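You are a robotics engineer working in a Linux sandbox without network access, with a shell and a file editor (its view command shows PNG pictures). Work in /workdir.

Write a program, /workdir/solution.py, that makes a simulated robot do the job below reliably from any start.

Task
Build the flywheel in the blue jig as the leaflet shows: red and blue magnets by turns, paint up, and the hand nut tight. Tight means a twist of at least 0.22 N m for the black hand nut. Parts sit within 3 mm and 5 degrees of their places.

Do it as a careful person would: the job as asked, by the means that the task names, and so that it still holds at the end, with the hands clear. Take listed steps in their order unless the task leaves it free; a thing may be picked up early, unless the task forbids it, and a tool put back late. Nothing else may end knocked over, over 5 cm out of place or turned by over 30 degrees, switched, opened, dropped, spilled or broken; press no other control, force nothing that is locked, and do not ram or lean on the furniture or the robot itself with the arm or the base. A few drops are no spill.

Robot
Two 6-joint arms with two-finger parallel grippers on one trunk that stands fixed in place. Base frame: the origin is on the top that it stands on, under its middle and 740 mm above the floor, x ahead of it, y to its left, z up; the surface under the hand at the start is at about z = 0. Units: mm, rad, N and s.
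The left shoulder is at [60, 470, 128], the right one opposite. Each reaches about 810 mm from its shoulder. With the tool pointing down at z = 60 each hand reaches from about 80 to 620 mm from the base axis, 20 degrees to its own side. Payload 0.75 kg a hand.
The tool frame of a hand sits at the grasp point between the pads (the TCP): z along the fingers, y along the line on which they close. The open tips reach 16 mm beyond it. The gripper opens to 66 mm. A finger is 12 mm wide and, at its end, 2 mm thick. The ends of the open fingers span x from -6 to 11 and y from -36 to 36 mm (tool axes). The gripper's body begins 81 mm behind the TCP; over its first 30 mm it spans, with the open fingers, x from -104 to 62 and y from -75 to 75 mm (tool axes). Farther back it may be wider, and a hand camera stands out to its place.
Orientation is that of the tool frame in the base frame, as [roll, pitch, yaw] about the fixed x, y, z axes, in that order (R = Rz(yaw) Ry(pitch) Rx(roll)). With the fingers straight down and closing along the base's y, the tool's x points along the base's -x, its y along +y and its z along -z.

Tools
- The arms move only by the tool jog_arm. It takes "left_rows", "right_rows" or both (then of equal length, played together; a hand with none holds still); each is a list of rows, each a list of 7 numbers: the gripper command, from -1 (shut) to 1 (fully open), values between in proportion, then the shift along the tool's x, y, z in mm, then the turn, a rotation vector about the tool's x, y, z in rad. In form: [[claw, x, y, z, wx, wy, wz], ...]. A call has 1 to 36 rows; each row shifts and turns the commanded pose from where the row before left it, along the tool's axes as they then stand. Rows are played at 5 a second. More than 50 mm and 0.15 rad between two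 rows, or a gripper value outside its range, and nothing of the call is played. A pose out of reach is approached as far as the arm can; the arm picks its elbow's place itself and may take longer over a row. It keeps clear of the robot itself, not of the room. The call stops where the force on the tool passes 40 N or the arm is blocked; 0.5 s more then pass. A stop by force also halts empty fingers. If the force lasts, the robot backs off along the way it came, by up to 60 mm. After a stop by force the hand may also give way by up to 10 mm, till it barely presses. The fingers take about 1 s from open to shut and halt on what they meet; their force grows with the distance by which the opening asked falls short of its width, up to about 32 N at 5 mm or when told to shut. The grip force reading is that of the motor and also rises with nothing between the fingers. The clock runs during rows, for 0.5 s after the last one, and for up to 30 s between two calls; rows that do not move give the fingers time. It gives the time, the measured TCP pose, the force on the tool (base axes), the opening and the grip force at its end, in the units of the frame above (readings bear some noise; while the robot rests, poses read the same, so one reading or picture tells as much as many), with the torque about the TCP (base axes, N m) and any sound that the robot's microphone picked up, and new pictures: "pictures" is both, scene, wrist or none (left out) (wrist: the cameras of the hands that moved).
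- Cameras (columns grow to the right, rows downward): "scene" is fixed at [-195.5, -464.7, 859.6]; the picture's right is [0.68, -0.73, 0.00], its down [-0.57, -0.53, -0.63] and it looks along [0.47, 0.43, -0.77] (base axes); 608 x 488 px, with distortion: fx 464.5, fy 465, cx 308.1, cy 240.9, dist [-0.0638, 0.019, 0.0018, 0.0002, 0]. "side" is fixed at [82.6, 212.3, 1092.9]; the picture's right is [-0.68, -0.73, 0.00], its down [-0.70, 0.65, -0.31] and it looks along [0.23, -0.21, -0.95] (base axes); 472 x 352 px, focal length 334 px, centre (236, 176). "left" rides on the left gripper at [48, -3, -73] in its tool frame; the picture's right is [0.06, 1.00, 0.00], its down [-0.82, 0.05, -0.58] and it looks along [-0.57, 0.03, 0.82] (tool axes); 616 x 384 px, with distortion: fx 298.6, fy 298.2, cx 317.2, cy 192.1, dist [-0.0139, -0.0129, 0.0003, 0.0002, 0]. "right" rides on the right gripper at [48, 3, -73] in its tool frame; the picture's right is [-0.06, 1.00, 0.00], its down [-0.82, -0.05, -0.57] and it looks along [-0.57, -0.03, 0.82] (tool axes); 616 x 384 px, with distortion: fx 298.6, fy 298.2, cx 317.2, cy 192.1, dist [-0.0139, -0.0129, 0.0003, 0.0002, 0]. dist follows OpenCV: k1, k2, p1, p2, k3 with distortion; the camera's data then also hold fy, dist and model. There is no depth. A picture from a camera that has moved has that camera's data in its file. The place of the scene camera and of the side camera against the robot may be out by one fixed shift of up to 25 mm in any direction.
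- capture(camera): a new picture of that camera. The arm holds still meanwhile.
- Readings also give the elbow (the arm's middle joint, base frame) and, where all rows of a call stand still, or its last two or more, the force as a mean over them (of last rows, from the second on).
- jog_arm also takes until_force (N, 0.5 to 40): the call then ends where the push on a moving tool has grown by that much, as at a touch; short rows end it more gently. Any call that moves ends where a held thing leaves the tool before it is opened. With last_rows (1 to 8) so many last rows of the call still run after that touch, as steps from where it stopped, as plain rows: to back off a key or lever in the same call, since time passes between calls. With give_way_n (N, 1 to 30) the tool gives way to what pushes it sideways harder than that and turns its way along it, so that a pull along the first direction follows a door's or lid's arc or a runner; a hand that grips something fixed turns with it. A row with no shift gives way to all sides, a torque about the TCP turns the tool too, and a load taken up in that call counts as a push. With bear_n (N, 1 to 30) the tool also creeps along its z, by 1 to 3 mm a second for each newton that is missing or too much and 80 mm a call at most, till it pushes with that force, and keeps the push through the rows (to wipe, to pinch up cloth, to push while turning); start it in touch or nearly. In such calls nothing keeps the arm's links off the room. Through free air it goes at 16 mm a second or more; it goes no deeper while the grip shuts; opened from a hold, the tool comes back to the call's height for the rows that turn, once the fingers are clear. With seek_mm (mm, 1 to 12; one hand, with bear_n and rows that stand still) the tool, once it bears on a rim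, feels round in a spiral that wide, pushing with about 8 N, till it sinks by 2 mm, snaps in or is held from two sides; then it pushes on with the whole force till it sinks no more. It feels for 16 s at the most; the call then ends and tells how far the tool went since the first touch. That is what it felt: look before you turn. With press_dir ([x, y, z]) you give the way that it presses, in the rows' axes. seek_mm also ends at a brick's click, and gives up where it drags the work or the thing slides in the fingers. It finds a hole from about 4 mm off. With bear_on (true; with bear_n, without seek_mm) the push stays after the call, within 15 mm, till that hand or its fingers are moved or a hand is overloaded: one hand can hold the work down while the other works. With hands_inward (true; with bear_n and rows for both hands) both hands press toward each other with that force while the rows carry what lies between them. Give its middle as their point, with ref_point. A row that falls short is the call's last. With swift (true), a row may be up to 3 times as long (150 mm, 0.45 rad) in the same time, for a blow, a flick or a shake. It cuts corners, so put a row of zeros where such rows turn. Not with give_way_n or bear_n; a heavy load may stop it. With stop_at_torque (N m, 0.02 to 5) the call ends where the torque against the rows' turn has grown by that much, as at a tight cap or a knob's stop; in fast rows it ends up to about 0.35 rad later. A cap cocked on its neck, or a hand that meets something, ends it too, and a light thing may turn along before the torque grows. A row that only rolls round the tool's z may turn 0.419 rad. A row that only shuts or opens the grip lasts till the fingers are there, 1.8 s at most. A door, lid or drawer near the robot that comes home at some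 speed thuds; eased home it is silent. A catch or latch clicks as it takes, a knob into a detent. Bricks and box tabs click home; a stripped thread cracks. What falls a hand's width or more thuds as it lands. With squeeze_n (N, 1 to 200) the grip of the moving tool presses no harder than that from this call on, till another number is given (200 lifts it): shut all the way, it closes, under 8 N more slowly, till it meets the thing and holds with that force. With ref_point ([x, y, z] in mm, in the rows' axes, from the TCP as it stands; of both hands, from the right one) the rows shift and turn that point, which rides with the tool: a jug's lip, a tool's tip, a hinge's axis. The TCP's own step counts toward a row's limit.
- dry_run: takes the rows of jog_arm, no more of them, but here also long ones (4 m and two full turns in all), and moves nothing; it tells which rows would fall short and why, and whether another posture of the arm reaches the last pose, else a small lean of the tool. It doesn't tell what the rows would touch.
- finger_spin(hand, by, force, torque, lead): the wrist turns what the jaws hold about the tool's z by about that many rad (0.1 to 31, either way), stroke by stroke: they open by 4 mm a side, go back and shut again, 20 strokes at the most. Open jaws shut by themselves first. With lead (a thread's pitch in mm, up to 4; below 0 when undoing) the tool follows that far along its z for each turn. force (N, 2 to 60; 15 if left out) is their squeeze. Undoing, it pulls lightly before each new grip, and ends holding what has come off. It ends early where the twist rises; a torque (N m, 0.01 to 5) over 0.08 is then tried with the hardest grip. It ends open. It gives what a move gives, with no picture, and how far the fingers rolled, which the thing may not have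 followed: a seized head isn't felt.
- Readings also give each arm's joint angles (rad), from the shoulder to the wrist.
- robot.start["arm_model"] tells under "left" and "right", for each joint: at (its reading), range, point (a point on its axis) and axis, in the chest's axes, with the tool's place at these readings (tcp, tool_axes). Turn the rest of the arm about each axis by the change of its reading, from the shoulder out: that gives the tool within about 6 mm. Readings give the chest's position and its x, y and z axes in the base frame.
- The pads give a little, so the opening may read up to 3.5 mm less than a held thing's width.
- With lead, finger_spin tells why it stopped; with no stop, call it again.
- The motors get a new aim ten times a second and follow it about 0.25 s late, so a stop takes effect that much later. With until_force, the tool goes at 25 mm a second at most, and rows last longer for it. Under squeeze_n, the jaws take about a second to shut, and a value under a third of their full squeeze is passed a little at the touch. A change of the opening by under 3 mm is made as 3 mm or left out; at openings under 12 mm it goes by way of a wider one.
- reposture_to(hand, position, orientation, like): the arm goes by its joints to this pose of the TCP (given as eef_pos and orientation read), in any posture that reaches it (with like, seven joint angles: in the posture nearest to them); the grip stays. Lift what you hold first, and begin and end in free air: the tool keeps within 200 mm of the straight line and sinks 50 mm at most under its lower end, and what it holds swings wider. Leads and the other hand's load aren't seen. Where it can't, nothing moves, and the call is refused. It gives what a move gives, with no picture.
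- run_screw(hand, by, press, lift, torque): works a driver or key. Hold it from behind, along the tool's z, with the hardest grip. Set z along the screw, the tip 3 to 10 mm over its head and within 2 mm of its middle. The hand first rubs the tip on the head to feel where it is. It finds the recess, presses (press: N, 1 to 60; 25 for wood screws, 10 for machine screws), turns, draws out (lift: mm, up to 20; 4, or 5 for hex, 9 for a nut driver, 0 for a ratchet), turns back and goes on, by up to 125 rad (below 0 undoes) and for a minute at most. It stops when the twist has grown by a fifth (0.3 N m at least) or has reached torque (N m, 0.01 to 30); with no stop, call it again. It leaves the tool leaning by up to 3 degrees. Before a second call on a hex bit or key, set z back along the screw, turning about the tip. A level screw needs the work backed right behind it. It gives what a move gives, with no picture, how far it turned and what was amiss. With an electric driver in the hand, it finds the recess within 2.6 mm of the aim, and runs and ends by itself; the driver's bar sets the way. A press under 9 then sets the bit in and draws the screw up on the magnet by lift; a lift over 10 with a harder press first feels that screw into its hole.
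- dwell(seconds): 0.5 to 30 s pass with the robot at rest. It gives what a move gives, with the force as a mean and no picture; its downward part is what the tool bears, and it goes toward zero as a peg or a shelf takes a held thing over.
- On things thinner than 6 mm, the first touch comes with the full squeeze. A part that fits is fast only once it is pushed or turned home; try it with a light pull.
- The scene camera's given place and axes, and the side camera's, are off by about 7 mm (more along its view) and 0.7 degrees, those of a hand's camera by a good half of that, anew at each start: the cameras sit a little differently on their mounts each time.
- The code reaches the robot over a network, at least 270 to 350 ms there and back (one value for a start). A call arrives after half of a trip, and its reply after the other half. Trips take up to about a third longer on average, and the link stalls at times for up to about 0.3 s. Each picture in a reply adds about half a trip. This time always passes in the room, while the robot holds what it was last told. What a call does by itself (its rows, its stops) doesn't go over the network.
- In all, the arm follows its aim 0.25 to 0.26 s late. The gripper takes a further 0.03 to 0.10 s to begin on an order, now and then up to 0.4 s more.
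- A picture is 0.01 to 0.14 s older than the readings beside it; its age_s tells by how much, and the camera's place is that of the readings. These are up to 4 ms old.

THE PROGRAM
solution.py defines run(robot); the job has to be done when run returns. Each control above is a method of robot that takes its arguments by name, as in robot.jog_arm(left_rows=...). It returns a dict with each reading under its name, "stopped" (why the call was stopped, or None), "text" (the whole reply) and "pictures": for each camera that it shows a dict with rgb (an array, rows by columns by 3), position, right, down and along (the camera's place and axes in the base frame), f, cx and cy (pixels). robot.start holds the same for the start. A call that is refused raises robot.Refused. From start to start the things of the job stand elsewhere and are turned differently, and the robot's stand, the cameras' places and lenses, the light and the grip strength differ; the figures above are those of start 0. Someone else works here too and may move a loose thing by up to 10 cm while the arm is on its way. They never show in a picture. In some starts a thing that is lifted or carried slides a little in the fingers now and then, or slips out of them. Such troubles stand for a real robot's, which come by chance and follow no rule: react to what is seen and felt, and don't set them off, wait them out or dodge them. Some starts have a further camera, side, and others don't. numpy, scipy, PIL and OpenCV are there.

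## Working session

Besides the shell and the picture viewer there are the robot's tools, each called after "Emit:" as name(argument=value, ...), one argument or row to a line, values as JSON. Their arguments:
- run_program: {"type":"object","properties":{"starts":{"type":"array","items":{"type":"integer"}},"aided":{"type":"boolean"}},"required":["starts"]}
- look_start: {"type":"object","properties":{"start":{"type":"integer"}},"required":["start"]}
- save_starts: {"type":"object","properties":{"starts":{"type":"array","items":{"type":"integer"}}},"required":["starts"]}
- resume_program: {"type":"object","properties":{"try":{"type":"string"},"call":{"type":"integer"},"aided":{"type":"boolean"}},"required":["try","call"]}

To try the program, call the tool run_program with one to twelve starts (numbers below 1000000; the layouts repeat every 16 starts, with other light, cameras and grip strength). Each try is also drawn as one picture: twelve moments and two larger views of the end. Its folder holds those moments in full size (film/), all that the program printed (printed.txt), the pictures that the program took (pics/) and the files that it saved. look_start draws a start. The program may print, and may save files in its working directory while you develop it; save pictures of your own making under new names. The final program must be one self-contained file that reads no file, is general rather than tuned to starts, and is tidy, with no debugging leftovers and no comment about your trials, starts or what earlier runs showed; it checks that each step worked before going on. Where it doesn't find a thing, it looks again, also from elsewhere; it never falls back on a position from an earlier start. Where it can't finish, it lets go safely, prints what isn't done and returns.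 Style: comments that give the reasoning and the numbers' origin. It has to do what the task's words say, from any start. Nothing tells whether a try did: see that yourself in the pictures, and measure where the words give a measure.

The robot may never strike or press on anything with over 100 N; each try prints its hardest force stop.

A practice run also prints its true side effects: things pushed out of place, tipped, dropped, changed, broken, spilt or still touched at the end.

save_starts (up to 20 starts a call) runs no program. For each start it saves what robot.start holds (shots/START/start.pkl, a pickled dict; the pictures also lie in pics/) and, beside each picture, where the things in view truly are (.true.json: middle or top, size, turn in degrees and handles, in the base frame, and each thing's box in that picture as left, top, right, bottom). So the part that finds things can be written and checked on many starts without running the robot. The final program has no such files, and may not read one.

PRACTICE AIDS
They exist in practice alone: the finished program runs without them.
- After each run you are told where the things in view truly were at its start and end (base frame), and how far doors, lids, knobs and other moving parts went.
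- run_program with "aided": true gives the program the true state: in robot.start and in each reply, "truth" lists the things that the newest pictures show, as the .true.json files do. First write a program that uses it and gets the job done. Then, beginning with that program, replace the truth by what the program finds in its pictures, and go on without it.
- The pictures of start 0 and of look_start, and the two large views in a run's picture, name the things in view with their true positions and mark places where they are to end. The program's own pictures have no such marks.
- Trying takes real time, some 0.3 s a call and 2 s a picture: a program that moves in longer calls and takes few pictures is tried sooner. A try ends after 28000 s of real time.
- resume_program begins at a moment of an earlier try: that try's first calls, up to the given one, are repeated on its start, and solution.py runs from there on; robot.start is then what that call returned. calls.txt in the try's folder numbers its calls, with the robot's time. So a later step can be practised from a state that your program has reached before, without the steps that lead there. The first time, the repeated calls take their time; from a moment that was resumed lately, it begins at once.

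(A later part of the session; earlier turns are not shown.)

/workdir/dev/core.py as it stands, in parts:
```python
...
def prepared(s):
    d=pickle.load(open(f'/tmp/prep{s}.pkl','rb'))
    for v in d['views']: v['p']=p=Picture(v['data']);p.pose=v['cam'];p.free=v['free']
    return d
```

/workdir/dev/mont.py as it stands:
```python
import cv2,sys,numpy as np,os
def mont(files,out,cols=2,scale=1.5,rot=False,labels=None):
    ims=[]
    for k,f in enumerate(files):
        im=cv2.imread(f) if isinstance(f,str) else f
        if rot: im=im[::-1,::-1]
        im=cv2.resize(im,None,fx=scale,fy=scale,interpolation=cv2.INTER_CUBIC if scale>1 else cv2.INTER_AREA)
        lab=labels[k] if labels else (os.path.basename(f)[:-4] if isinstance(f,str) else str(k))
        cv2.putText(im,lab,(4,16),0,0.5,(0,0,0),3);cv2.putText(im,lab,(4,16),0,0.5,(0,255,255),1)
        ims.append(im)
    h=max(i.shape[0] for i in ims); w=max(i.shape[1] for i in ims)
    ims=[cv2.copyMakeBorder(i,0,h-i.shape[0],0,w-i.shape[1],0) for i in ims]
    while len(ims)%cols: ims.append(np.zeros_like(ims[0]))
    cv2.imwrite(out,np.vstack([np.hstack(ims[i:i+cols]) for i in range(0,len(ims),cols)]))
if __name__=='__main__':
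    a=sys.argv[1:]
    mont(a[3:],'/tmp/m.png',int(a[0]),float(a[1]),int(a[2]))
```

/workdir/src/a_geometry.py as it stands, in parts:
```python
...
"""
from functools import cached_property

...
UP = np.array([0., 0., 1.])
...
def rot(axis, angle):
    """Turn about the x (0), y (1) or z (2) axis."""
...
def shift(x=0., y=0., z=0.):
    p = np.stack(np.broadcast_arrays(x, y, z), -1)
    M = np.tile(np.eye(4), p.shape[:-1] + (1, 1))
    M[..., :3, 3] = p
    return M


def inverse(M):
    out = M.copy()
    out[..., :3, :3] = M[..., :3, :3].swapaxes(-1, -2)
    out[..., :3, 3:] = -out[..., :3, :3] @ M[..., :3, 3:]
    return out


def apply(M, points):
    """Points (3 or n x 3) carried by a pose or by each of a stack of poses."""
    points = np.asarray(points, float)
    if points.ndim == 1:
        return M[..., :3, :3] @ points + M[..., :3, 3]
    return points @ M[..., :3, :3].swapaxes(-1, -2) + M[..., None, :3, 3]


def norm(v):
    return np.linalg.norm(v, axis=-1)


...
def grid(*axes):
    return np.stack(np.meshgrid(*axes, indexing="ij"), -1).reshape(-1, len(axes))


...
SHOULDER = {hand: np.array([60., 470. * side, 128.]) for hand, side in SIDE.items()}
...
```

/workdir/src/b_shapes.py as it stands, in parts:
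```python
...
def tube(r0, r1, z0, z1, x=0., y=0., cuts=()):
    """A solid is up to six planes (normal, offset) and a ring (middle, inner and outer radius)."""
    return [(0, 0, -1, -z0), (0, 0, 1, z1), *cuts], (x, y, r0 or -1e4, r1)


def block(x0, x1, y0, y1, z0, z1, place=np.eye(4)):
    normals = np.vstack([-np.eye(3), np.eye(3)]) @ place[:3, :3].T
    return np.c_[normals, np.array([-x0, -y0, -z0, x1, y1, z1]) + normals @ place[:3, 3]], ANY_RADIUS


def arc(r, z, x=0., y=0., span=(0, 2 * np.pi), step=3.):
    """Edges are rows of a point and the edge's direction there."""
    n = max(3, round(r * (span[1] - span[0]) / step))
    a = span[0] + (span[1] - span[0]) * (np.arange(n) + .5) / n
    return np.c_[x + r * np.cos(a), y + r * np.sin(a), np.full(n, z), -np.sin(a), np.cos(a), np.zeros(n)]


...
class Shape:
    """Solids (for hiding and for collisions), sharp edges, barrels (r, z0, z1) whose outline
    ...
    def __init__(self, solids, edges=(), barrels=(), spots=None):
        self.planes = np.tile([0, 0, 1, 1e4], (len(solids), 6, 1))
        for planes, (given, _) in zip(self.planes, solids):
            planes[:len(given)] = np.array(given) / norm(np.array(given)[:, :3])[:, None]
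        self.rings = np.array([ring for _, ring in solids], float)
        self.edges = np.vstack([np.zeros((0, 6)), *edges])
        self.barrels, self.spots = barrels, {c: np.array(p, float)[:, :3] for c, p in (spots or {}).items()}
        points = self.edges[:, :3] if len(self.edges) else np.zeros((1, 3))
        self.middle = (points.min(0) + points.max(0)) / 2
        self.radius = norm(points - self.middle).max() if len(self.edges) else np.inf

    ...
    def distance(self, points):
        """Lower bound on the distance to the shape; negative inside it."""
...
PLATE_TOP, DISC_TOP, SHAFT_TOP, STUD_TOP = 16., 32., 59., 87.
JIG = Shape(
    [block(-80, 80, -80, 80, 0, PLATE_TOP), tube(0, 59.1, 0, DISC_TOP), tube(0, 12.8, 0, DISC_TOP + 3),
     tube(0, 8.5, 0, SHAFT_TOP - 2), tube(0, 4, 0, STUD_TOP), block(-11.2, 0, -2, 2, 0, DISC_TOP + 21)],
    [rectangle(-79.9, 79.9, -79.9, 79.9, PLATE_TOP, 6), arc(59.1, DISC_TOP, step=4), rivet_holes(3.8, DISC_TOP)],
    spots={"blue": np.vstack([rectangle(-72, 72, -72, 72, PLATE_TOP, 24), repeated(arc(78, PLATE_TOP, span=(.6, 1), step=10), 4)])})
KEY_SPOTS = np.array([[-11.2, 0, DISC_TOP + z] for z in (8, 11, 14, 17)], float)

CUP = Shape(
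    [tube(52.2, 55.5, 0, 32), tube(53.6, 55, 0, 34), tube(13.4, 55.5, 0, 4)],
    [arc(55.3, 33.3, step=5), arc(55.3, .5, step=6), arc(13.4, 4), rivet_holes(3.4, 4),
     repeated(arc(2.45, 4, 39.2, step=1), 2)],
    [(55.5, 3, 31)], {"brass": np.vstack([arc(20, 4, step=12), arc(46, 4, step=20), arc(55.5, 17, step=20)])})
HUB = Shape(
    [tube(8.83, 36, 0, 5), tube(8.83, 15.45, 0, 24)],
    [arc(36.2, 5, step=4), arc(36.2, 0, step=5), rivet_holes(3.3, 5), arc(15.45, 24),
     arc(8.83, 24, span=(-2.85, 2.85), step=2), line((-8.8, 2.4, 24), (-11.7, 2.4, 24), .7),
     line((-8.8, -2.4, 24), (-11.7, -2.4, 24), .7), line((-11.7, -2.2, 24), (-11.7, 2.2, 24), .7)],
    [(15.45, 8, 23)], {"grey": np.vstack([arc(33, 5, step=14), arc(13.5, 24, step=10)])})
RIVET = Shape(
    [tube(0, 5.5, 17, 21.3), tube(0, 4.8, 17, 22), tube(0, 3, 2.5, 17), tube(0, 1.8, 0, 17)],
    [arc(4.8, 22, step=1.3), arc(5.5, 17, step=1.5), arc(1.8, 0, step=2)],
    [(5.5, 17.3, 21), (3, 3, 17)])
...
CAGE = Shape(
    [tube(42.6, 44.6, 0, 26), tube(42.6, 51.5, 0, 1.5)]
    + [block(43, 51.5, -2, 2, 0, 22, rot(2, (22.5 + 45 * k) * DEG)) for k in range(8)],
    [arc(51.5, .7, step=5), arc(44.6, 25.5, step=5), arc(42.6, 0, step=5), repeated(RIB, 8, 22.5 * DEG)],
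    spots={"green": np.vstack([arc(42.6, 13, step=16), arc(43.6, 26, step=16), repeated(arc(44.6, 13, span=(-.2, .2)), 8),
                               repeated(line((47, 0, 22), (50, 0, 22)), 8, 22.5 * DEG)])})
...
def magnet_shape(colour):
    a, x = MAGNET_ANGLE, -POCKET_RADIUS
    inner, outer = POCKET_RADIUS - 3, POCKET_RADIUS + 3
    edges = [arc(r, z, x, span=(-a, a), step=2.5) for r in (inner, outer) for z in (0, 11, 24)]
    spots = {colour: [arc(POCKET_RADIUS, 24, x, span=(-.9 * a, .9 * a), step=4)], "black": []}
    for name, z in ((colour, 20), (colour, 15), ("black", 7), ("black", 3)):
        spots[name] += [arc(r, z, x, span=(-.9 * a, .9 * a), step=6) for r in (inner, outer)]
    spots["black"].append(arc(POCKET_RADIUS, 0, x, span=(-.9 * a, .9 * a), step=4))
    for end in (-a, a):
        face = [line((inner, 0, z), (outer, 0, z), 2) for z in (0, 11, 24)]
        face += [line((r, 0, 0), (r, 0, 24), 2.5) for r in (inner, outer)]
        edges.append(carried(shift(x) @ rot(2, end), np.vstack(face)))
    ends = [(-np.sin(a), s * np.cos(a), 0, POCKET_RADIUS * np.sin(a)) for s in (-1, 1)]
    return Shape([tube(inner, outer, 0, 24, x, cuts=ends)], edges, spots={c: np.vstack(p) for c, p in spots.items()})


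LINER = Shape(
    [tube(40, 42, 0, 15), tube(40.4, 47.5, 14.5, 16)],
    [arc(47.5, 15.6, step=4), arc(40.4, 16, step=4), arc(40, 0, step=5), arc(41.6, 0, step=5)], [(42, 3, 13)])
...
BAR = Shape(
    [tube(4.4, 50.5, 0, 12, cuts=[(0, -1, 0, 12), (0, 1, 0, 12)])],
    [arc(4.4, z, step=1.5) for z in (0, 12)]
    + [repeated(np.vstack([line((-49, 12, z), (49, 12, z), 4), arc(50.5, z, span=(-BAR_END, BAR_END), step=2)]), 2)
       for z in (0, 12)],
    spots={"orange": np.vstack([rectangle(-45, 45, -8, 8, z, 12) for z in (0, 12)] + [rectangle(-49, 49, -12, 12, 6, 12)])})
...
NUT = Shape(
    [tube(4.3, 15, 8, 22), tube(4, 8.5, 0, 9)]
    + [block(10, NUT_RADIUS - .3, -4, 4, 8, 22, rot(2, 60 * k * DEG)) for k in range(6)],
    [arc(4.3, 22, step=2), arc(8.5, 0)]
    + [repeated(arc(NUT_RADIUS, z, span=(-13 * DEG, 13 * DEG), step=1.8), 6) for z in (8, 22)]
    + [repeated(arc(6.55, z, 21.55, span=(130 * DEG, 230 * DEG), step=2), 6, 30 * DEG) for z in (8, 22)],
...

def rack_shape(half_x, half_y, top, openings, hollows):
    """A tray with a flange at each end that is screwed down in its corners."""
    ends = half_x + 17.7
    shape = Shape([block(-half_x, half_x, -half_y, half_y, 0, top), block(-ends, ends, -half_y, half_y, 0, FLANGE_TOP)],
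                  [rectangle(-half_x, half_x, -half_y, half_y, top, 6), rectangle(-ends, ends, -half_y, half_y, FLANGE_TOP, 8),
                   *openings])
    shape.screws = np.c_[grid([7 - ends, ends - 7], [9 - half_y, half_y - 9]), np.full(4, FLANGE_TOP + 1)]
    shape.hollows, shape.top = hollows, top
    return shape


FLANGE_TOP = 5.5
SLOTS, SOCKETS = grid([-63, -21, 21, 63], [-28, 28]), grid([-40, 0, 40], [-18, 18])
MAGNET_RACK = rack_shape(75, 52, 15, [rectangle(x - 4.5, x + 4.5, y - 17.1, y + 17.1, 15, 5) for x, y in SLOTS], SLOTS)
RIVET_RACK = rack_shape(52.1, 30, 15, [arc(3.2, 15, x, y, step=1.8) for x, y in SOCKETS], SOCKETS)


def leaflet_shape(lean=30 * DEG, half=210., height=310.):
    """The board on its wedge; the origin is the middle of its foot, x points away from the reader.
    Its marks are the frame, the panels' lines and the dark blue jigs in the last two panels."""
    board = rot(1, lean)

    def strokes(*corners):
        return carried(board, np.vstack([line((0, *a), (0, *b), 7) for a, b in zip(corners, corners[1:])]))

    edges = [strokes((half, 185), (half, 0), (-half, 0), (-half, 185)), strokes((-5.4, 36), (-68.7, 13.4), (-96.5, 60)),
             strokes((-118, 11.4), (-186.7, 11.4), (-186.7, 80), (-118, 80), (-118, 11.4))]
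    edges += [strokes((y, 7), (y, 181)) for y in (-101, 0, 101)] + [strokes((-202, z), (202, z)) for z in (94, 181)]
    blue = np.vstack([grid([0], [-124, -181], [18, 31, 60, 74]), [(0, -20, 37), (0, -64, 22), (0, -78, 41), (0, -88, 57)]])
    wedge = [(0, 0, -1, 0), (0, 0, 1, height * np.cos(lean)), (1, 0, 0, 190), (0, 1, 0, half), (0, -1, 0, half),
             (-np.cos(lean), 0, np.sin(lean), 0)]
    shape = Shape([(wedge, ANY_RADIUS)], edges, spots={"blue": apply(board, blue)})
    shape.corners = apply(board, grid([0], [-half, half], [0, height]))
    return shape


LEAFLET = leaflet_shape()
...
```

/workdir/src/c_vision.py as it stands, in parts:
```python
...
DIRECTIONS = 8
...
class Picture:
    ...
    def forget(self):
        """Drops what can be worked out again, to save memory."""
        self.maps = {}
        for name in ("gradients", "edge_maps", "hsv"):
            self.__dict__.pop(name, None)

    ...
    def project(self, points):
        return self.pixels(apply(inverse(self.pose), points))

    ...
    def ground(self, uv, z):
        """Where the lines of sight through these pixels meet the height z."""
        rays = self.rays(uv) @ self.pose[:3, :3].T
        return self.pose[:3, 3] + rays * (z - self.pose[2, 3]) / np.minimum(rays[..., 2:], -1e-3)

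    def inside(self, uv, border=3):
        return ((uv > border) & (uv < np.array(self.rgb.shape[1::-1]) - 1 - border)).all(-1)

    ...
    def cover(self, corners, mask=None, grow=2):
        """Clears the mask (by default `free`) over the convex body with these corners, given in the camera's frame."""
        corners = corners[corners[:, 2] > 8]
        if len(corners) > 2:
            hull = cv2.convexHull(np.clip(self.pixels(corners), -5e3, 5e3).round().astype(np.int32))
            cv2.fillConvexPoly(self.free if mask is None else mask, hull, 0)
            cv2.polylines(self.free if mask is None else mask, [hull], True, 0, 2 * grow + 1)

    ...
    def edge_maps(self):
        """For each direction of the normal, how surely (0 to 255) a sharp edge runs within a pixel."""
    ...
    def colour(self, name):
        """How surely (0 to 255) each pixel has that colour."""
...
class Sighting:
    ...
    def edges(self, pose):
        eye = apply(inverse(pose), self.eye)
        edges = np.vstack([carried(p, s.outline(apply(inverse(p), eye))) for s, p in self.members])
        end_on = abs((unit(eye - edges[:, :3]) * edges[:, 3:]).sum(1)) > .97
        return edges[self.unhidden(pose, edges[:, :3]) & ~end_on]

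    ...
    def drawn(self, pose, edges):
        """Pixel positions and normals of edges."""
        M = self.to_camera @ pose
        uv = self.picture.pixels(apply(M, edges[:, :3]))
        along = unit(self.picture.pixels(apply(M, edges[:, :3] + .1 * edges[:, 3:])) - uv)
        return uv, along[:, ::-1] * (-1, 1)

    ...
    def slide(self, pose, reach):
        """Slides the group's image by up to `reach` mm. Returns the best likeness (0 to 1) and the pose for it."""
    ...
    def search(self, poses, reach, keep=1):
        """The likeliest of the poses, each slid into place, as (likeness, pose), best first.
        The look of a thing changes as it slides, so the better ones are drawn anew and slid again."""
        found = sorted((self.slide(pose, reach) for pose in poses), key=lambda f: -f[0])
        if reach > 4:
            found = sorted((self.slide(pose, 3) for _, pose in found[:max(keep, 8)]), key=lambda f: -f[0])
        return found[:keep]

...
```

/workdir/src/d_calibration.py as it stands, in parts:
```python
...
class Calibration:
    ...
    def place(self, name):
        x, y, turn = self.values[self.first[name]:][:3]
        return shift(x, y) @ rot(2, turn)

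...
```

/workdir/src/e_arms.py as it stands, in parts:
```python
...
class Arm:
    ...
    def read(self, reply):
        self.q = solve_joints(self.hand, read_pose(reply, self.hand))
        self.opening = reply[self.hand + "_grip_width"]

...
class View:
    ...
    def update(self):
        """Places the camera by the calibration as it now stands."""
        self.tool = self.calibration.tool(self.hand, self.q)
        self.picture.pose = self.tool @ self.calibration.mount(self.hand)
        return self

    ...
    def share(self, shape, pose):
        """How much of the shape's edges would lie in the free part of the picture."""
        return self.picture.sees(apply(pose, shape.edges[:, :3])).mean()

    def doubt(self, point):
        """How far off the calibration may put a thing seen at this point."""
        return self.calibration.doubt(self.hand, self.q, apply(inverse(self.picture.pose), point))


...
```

View /tmp/m.png

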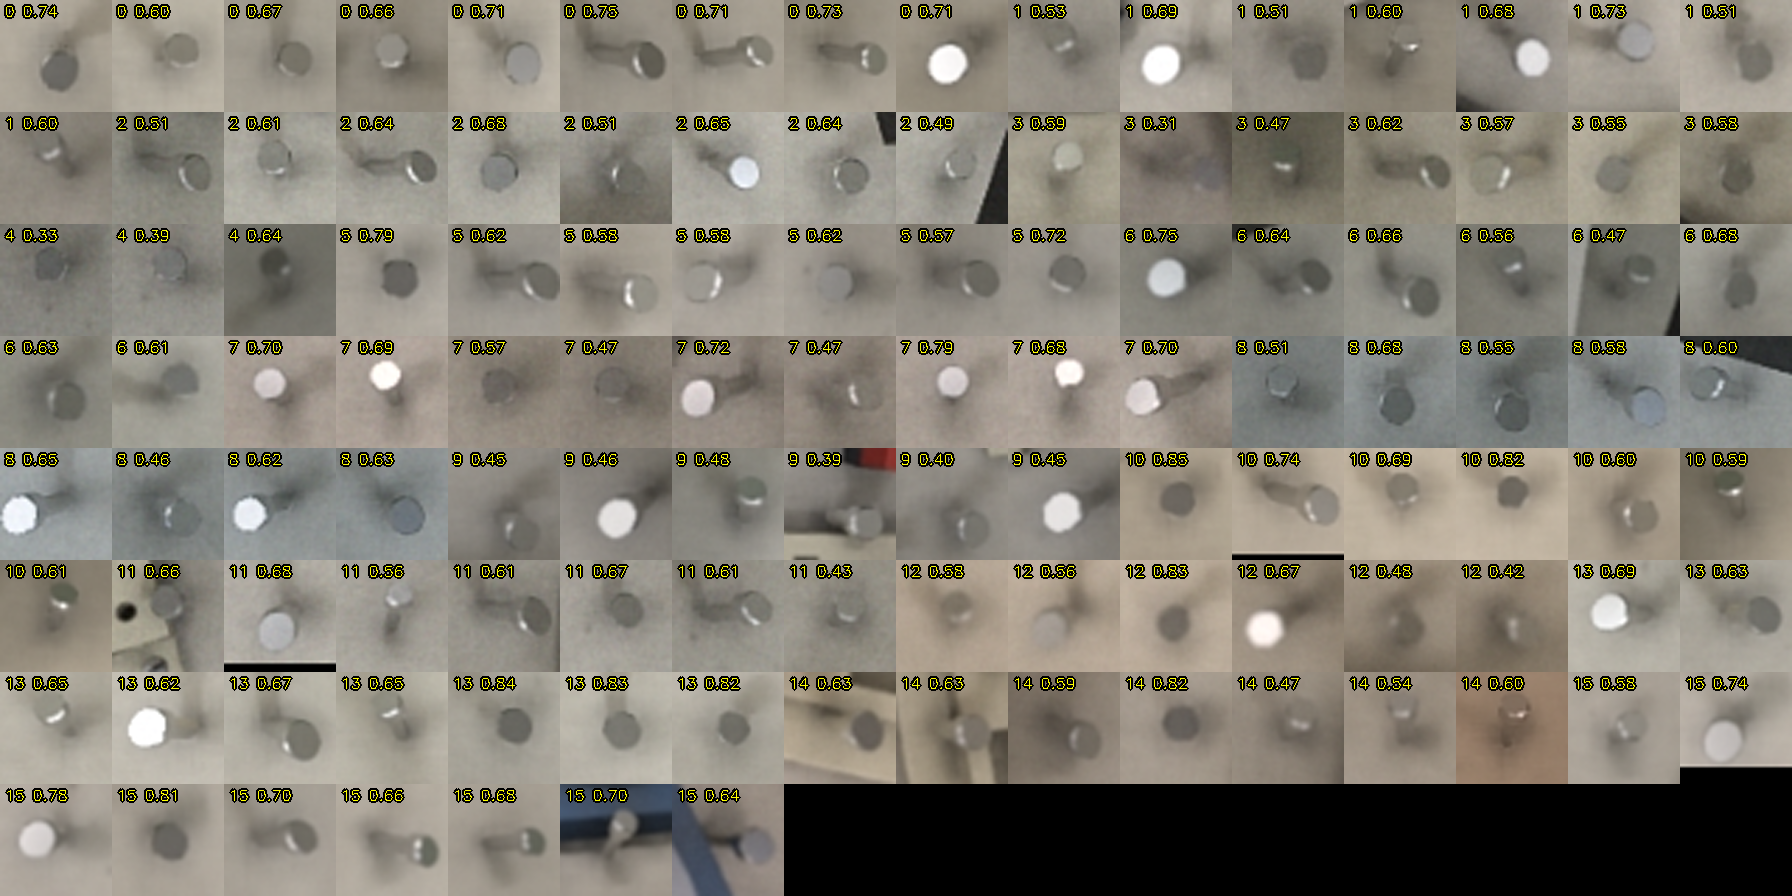

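```bash
cd /workdir; cat > src/f_parts.py <<'E'


# ------------------------------------------------------------------- parts

def turns(n, period=2 * np.pi):
    return rot(2, np.arange(n) * period / n)


@dataclass
class Hold:
    """A way to grip: the point between the pads and the closing line's azimuths, in the part's frame;
    the width there, and how far below that point the tips reach."""
    point: tuple
    width: float
    dip: float
    azimuths: tuple = (0, 180)
    round_axis: bool = False  # the point goes round with the azimuth
    seats: bool = True  # the part can be set in with this hold
    cost: float = 0.


@dataclass(eq=False)
class Kind:
    """`tint` is the colour to search for; `symmetry` how many turns make the part look and fit the same;
    `entry` the height over its seat at which it meets a tight fit, and `drop` the one at which it is let go."""
    name: str
    shape: Shape
    tint: str
    symmetry: int
    holds: list
    entry: float
    drop: float = 0.
    tumbles: bool = False  # it may be found lying or leaning

    def looks(self, step):
        """Turns that cover the ways it can look, `step` mm apart at its rim."""
        if self.symmetry == ROUND:
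            return turns(1)
        period = 2 * np.pi / self.symmetry
        return turns(int(np.clip(period * self.shape.radius / step, 3, 72)), period)


ROUND, ALL_ROUND = 24, tuple(range(0, 360, 15))


def wall_holds(radius, z, width, dip, azimuths=ALL_ROUND):
    """Holds on a ring's wall, with the camera on either side."""
    return [Hold((radius * s, 0, z), width, dip, tuple(a + 90 - 90 * s for a in azimuths), round_axis=True) for s in (1, -1)]


def magnet_kind(colour):
    # The outer finger can't enter the cup, so a magnet is held by its top and falls the last half of its height.
    return Kind(colour + " magnet", magnet_shape(colour), colour, 1,
                [Hold((0, 0, 20.5), 6.2, 3.5), Hold((.3, 0, 14), 32.7, 5, (90, 270), seats=False, cost=1)],
                entry=28.5, drop=13, tumbles=True)


KINDS = {kind.name: kind for kind in (
    Kind("cup", CUP, "brass", 2, wall_holds(53.85, 17, 3.3, 7), entry=12),
    Kind("cage", CAGE, "green", 8, wall_holds(43.6, 22, 2, 3.5, range(0, 360, 45)), entry=30, drop=5),
    Kind("bar", BAR, "orange", 2, [Hold((x, 0, 7), 24, 4, (90, 270), cost=abs(x) / 15) for x in (0, -20, 20)], entry=23.5),
    magnet_kind("red"), magnet_kind("blue"),
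    Kind("hub", HUB, "grey", 1, [Hold((0, 0, 16), 31, 6, ALL_ROUND)], entry=23),
    Kind("nut", NUT, "black", 6, [Hold((0, 0, 17), 34.5, 7, tuple(range(30, 360, 60)))], entry=11.5, drop=10),
    Kind("liner", LINER, None, ROUND, wall_holds(43.75, 15.2, 7.4, 2.5), entry=14.5, drop=3),
    Kind("rivet", RIVET, None, ROUND, [Hold((0, 0, 19.3), 11, 4.5, ALL_ROUND)], entry=17, drop=4, tumbles=True))}


@dataclass(eq=False)
class Part:
    """`pose` is in the base frame for a loose part, in the jig's for a seated one, and in the tool's for a held one."""
    kind: Kind
    pose: np.ndarray
    likeness: float = 1.
    tries: int = 0

    def middle(self):
        return apply(self.pose, self.kind.shape.middle)
E
cat > src/g_bench.py <<'E'


# ------------------------------------------------------------------- bench

def post(radius, height):
    return Shape([tube(0, radius, 0, height)], [arc(radius, z, step=radius / 3) for z in (0, height)])


# The robot's own feet, and the pole in its middle.
ROBOT_PARTS = [(post(52, 110), np.eye(4)), (post(35, 500), np.eye(4))] + [
    (shape, shift(*at[:2])) for at in SHOULDER.values() for shape in (post(108, 14), post(72, 130))]
# The parts lie within this box round the jig. Beyond it are the wall and other people's benches.
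AREA = np.array([[-330, -540], [390, 500]])
WALLS = Shape([block(415, 999, -999, 999, 0, 999), block(250, 999, -999, -640, 0, 400)])


def peaks(image, least):
    """Pixel positions of the local maxima over `least`, highest first."""
    rows, columns = np.nonzero((image >= cv2.dilate(image, np.ones((7, 7)))) & (image > least))
    return np.c_[columns, rows][np.argsort(-image[rows, columns])]


def blobs(picture, evidence, radius, least=25):
    """Where the evidence gathers in patches the size of a thing with this radius (mm), on the table."""
    scale = picture.focal[0] / norm(picture.ground(picture.centre, 0) - picture.pose[:3, 3]).clip(120, 1200)
    step = int(1 + radius * scale / 12)
    small = cv2.resize(evidence, None, fx=1 / step, fy=1 / step, interpolation=cv2.INTER_AREA).astype(np.float32)
    return (peaks(cv2.GaussianBlur(small, (0, 0), .6 * radius * scale / step), least) + .5) * step - .5


class Bench:
    """Where everything is, as far as it has been seen."""

    def __init__(self, calibration):
        self.calibration = calibration
        self.fixtures = {}  # shapes by name; the calibration keeps their places
        self.leaflet = None
        self.loose, self.seated = [], []

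    def jig(self):
        return self.calibration.place("jig")

    def assembly(self):
        return [(JIG, np.eye(4))] + [(part.kind.shape, part.pose) for part in self.seated]

    def racks(self):
        return [(shape, self.calibration.place(name)) for name, shape in self.fixtures.items() if name != "jig"]

    def furniture(self):
        """What never holds a part. Until the leaflet is found it is taken to stand as near as it can."""
        if "jig" not in self.fixtures:
            return ROBOT_PARTS
        return ROBOT_PARTS + [(LEAFLET, self.jig() @ shift(190) if self.leaflet is None else self.leaflet)]

    def obstacles(self, but=None):
        found = self.furniture() + self.racks() + [(p.kind.shape, p.pose) for p in self.loose if p is not but]
        if "jig" in self.fixtures:
            found += [(shape, self.jig() @ pose) for shape, pose in self.assembly() + [(WALLS, np.eye(4))]]
        return found

    def screens(self, point, but=None):
        """What may hide a thing at this point."""
        return [(shape, pose) for shape, pose in self.obstacles(but)
                if norm(apply(pose, shape.middle) - point) < shape.radius + 50 and shape is not WALLS]

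    def holds(self, point):
        local = apply(inverse(self.jig()), point)[:2]
        return (AREA[0] < local).all() and (local < AREA[1]).all()

    def floors(self, point, margin=6):
        """The heights at which a part could stand near this point."""
        heights = {0.}
        for shape, pose in self.racks():
            local = apply(inverse(pose), point)
            if shape.distance(local * (1, 1, 0) + UP) < margin:
                heights.add(FLANGE_TOP)
        return sorted(heights)

    def unexplained(self, view):
        """The pixels that show neither the fingers nor anything known."""
        picture, mask = view.picture, view.picture.free.copy()
        to_camera = inverse(picture.pose)
        for shape, pose in self.furniture() + [(JIG, self.jig())] + [(p.kind.shape, p.pose) for p in self.loose]:
            picture.cover(apply(to_camera @ pose, shape.corners), mask, 3)
        for shape, pose in self.assembly()[1:]:
            picture.cover(apply(to_camera @ self.jig() @ pose, shape.corners), mask, 3)
        return mask

    def clutter(self, view):
        """How surely each pixel lies among edges of all directions that no rack accounts for."""
        picture, mask = view.picture, self.unexplained(view)
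        for shape, pose in self.racks():
            sighting = view.sighting(shape)
            for screw in shape.screws:
                picture.cover(apply(sighting.to_camera @ pose, arc(4.5, screw[2], *screw[:2])[:, :3]), mask, 1)
            uv, normals = sighting.drawn(pose, sighting.edges(pose))
            for ends in (uv[:, None] + normals[:, None, ::-1] * [[-4, 4], [4, -4]])[picture.inside(uv)]:
                cv2.polylines(mask, [ends.round().astype(np.int32)], False, 0, 4)
        mask = cv2.erode(mask, np.ones((3, 3)))
        # Grain gives weak edges everywhere; only what stands out of it counts.
        pairs = [cv2.subtract(np.maximum(*picture.edge_maps[k:k + 2]), 70) * mask for k in range(0, DIRECTIONS, 2)]
        near = np.sort([cv2.GaussianBlur(cv2.dilate(pair, np.ones((5, 5))), (0, 0), 3) for pair in pairs], 0)
        return (near[0] // 2 + near[1] // 2) * mask

    def hints(self, view, kind):
        """Places at which this view may show a part of the kind."""
        picture, shape = view.picture, kind.shape
        evidence = picture.colour(kind.tint) * self.unexplained(view) if kind.tint else self.clutter(view)
        radius = norm(shape.corners[:, :2]).max()
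        points = [picture.ground(uv, shape.middle[2]) for uv in blobs(picture, evidence, radius, 8 if radius > 40 else 20)[:10]]
        return [p for p in points if self.holds(p) and norm(p - picture.pose[:3, 3]) < 520]

    def best_match(self, view, kind, point, reach):
        """The likeliest upright pose of the kind near the point, as (likeness, pose)."""
        sighting = view.sighting(kind.shape, self.screens(point))
        poses = [shift(*point[:2], z) @ turn for z in self.floors(point) for turn in kind.looks(5)]
        return sighting.search(poses, reach)[0]

    def scan(self, views, kind, wanted):
        """Takes up to `wanted` more parts of the kind from these views into the list of loose ones. A find is
        judged by all the views that have a free sight of it, since stains and shadows fit in few."""
        shape, found = kind.shape, []
        for view in views:
            for point in self.hints(view.update(), kind):
                found.append(self.best_match(view, kind, point, .6 * shape.radius + 4) + (view,))
            view.picture.forget()
        judged = []
        for likeness, pose, source in sorted(found, key=lambda f: -f[0]):
            point = apply(pose, shape.middle)
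            if likeness < .12 or any(norm(part.middle() - point) < .6 * shape.radius + 4 for part in judged):
                continue
            screens, marks = self.screens(point), [.3]
            for view in views:
                sighting = view.sighting(shape, screens)
                near = norm(point - sighting.eye) < 520
                if view is source or near and view.share(shape, pose) > .9 and len(sighting.edges(pose)) > 15:
                    marks.append(sighting.slide(pose, 3 + 2 * norm((view.doubt(point) + source.doubt(point))[:3]))[0])
            judged.append(Part(kind, pose, (np.mean(marks) + likeness) / 2))
        judged = [part for part in sorted(judged, key=lambda p: -p.likeness) if part.likeness > .22][:wanted]
        self.loose += judged
        for view in views:
            view.picture.forget()
        return judged
E
python3 - <<'E'
s=open('/workdir/src/a_geometry.py').read()
s=s.replace("from functools import cached_property","from dataclasses import dataclass\nfrom functools import cached_property")
open('/workdir/src/a_geometry.py','w').write(s)
s=open('/workdir/src/b_shapes.py').read()
s=s.replace('''        self.middle = (points.min(0) + points.max(0)) / 2
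''','''        self.corners, self.middle = points, (points.min(0) + points.max(0)) / 2
''')
s=s.replace("shape.corners = apply(board, grid([0], [-half, half], [0, height]))","shape.corners = np.vstack([apply(board, grid([0], [-half, half], [0, height])), grid([190], [-half, half], [0])])")
s=s.replace("KEY_SPOTS = np.array([[-11.2, 0, DISC_TOP + z] for z in (8, 11, 14, 17)], float)\n","JIG.corners = np.vstack([JIG.corners, grid([-80, 80], [-80, 80], [0]), (0, 0, STUD_TOP)])\n")
s=s.replace("    shape.hollows, shape.top = hollows, top\n","").replace("openings, hollows):","openings):").replace(", SLOTS)\n",")\n").replace(", SOCKETS)\n",")\n")
s=s.replace("[7 - ends, ends - 7]","[9.5 - ends, ends - 9.5]")
open('/workdir/src/b_shapes.py','w').write(s)
s=open('/workdir/src/c_vision.py').read()
s=s.replace('''        """Drops what can be worked out again, to save memory."""
        self.maps = {}
        for name in ("gradients", "edge_maps", "hsv"):''','''        """Drops what is quickly worked out again, to save memory."""
        self.maps = {}
        for name in ("gradients", "hsv"):''')
s=s.replace('''           "black":''','''           "cream": (58, 25, .1, .7, 1.5), "black":''')
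open('/workdir/src/c_vision.py','w').write(s)
E
cd dev; cat > a.py <<'E'
from core import *
ims=[];lab=[]
for s in (0,3,4,8,9,12):
    d=prepared(s)
    for i in (12,4):
        v=d['views'][i];p=v['p']
        im=p.rgb[...,::-1].copy()
        for sh,P in((MAGNET_RACK,d['mr']),(RIVET_RACK,d['rr'])):
            for sc in sh.screws:
                for u in p.project(apply(P,arc(4.5,sc[2],*sc[:2])[:,:3])): cv2.circle(im,tuple(u.round().astype(int)),0,(0,0,255))
        ims+=[im[::-1,::-1],cv2.cvtColor(p.colour('cream')*p.free,8)[::-1,::-1]]
mont(ims,'/tmp/m.png',4,.7)
E
python3 a.py
```

```text
(no output)
```

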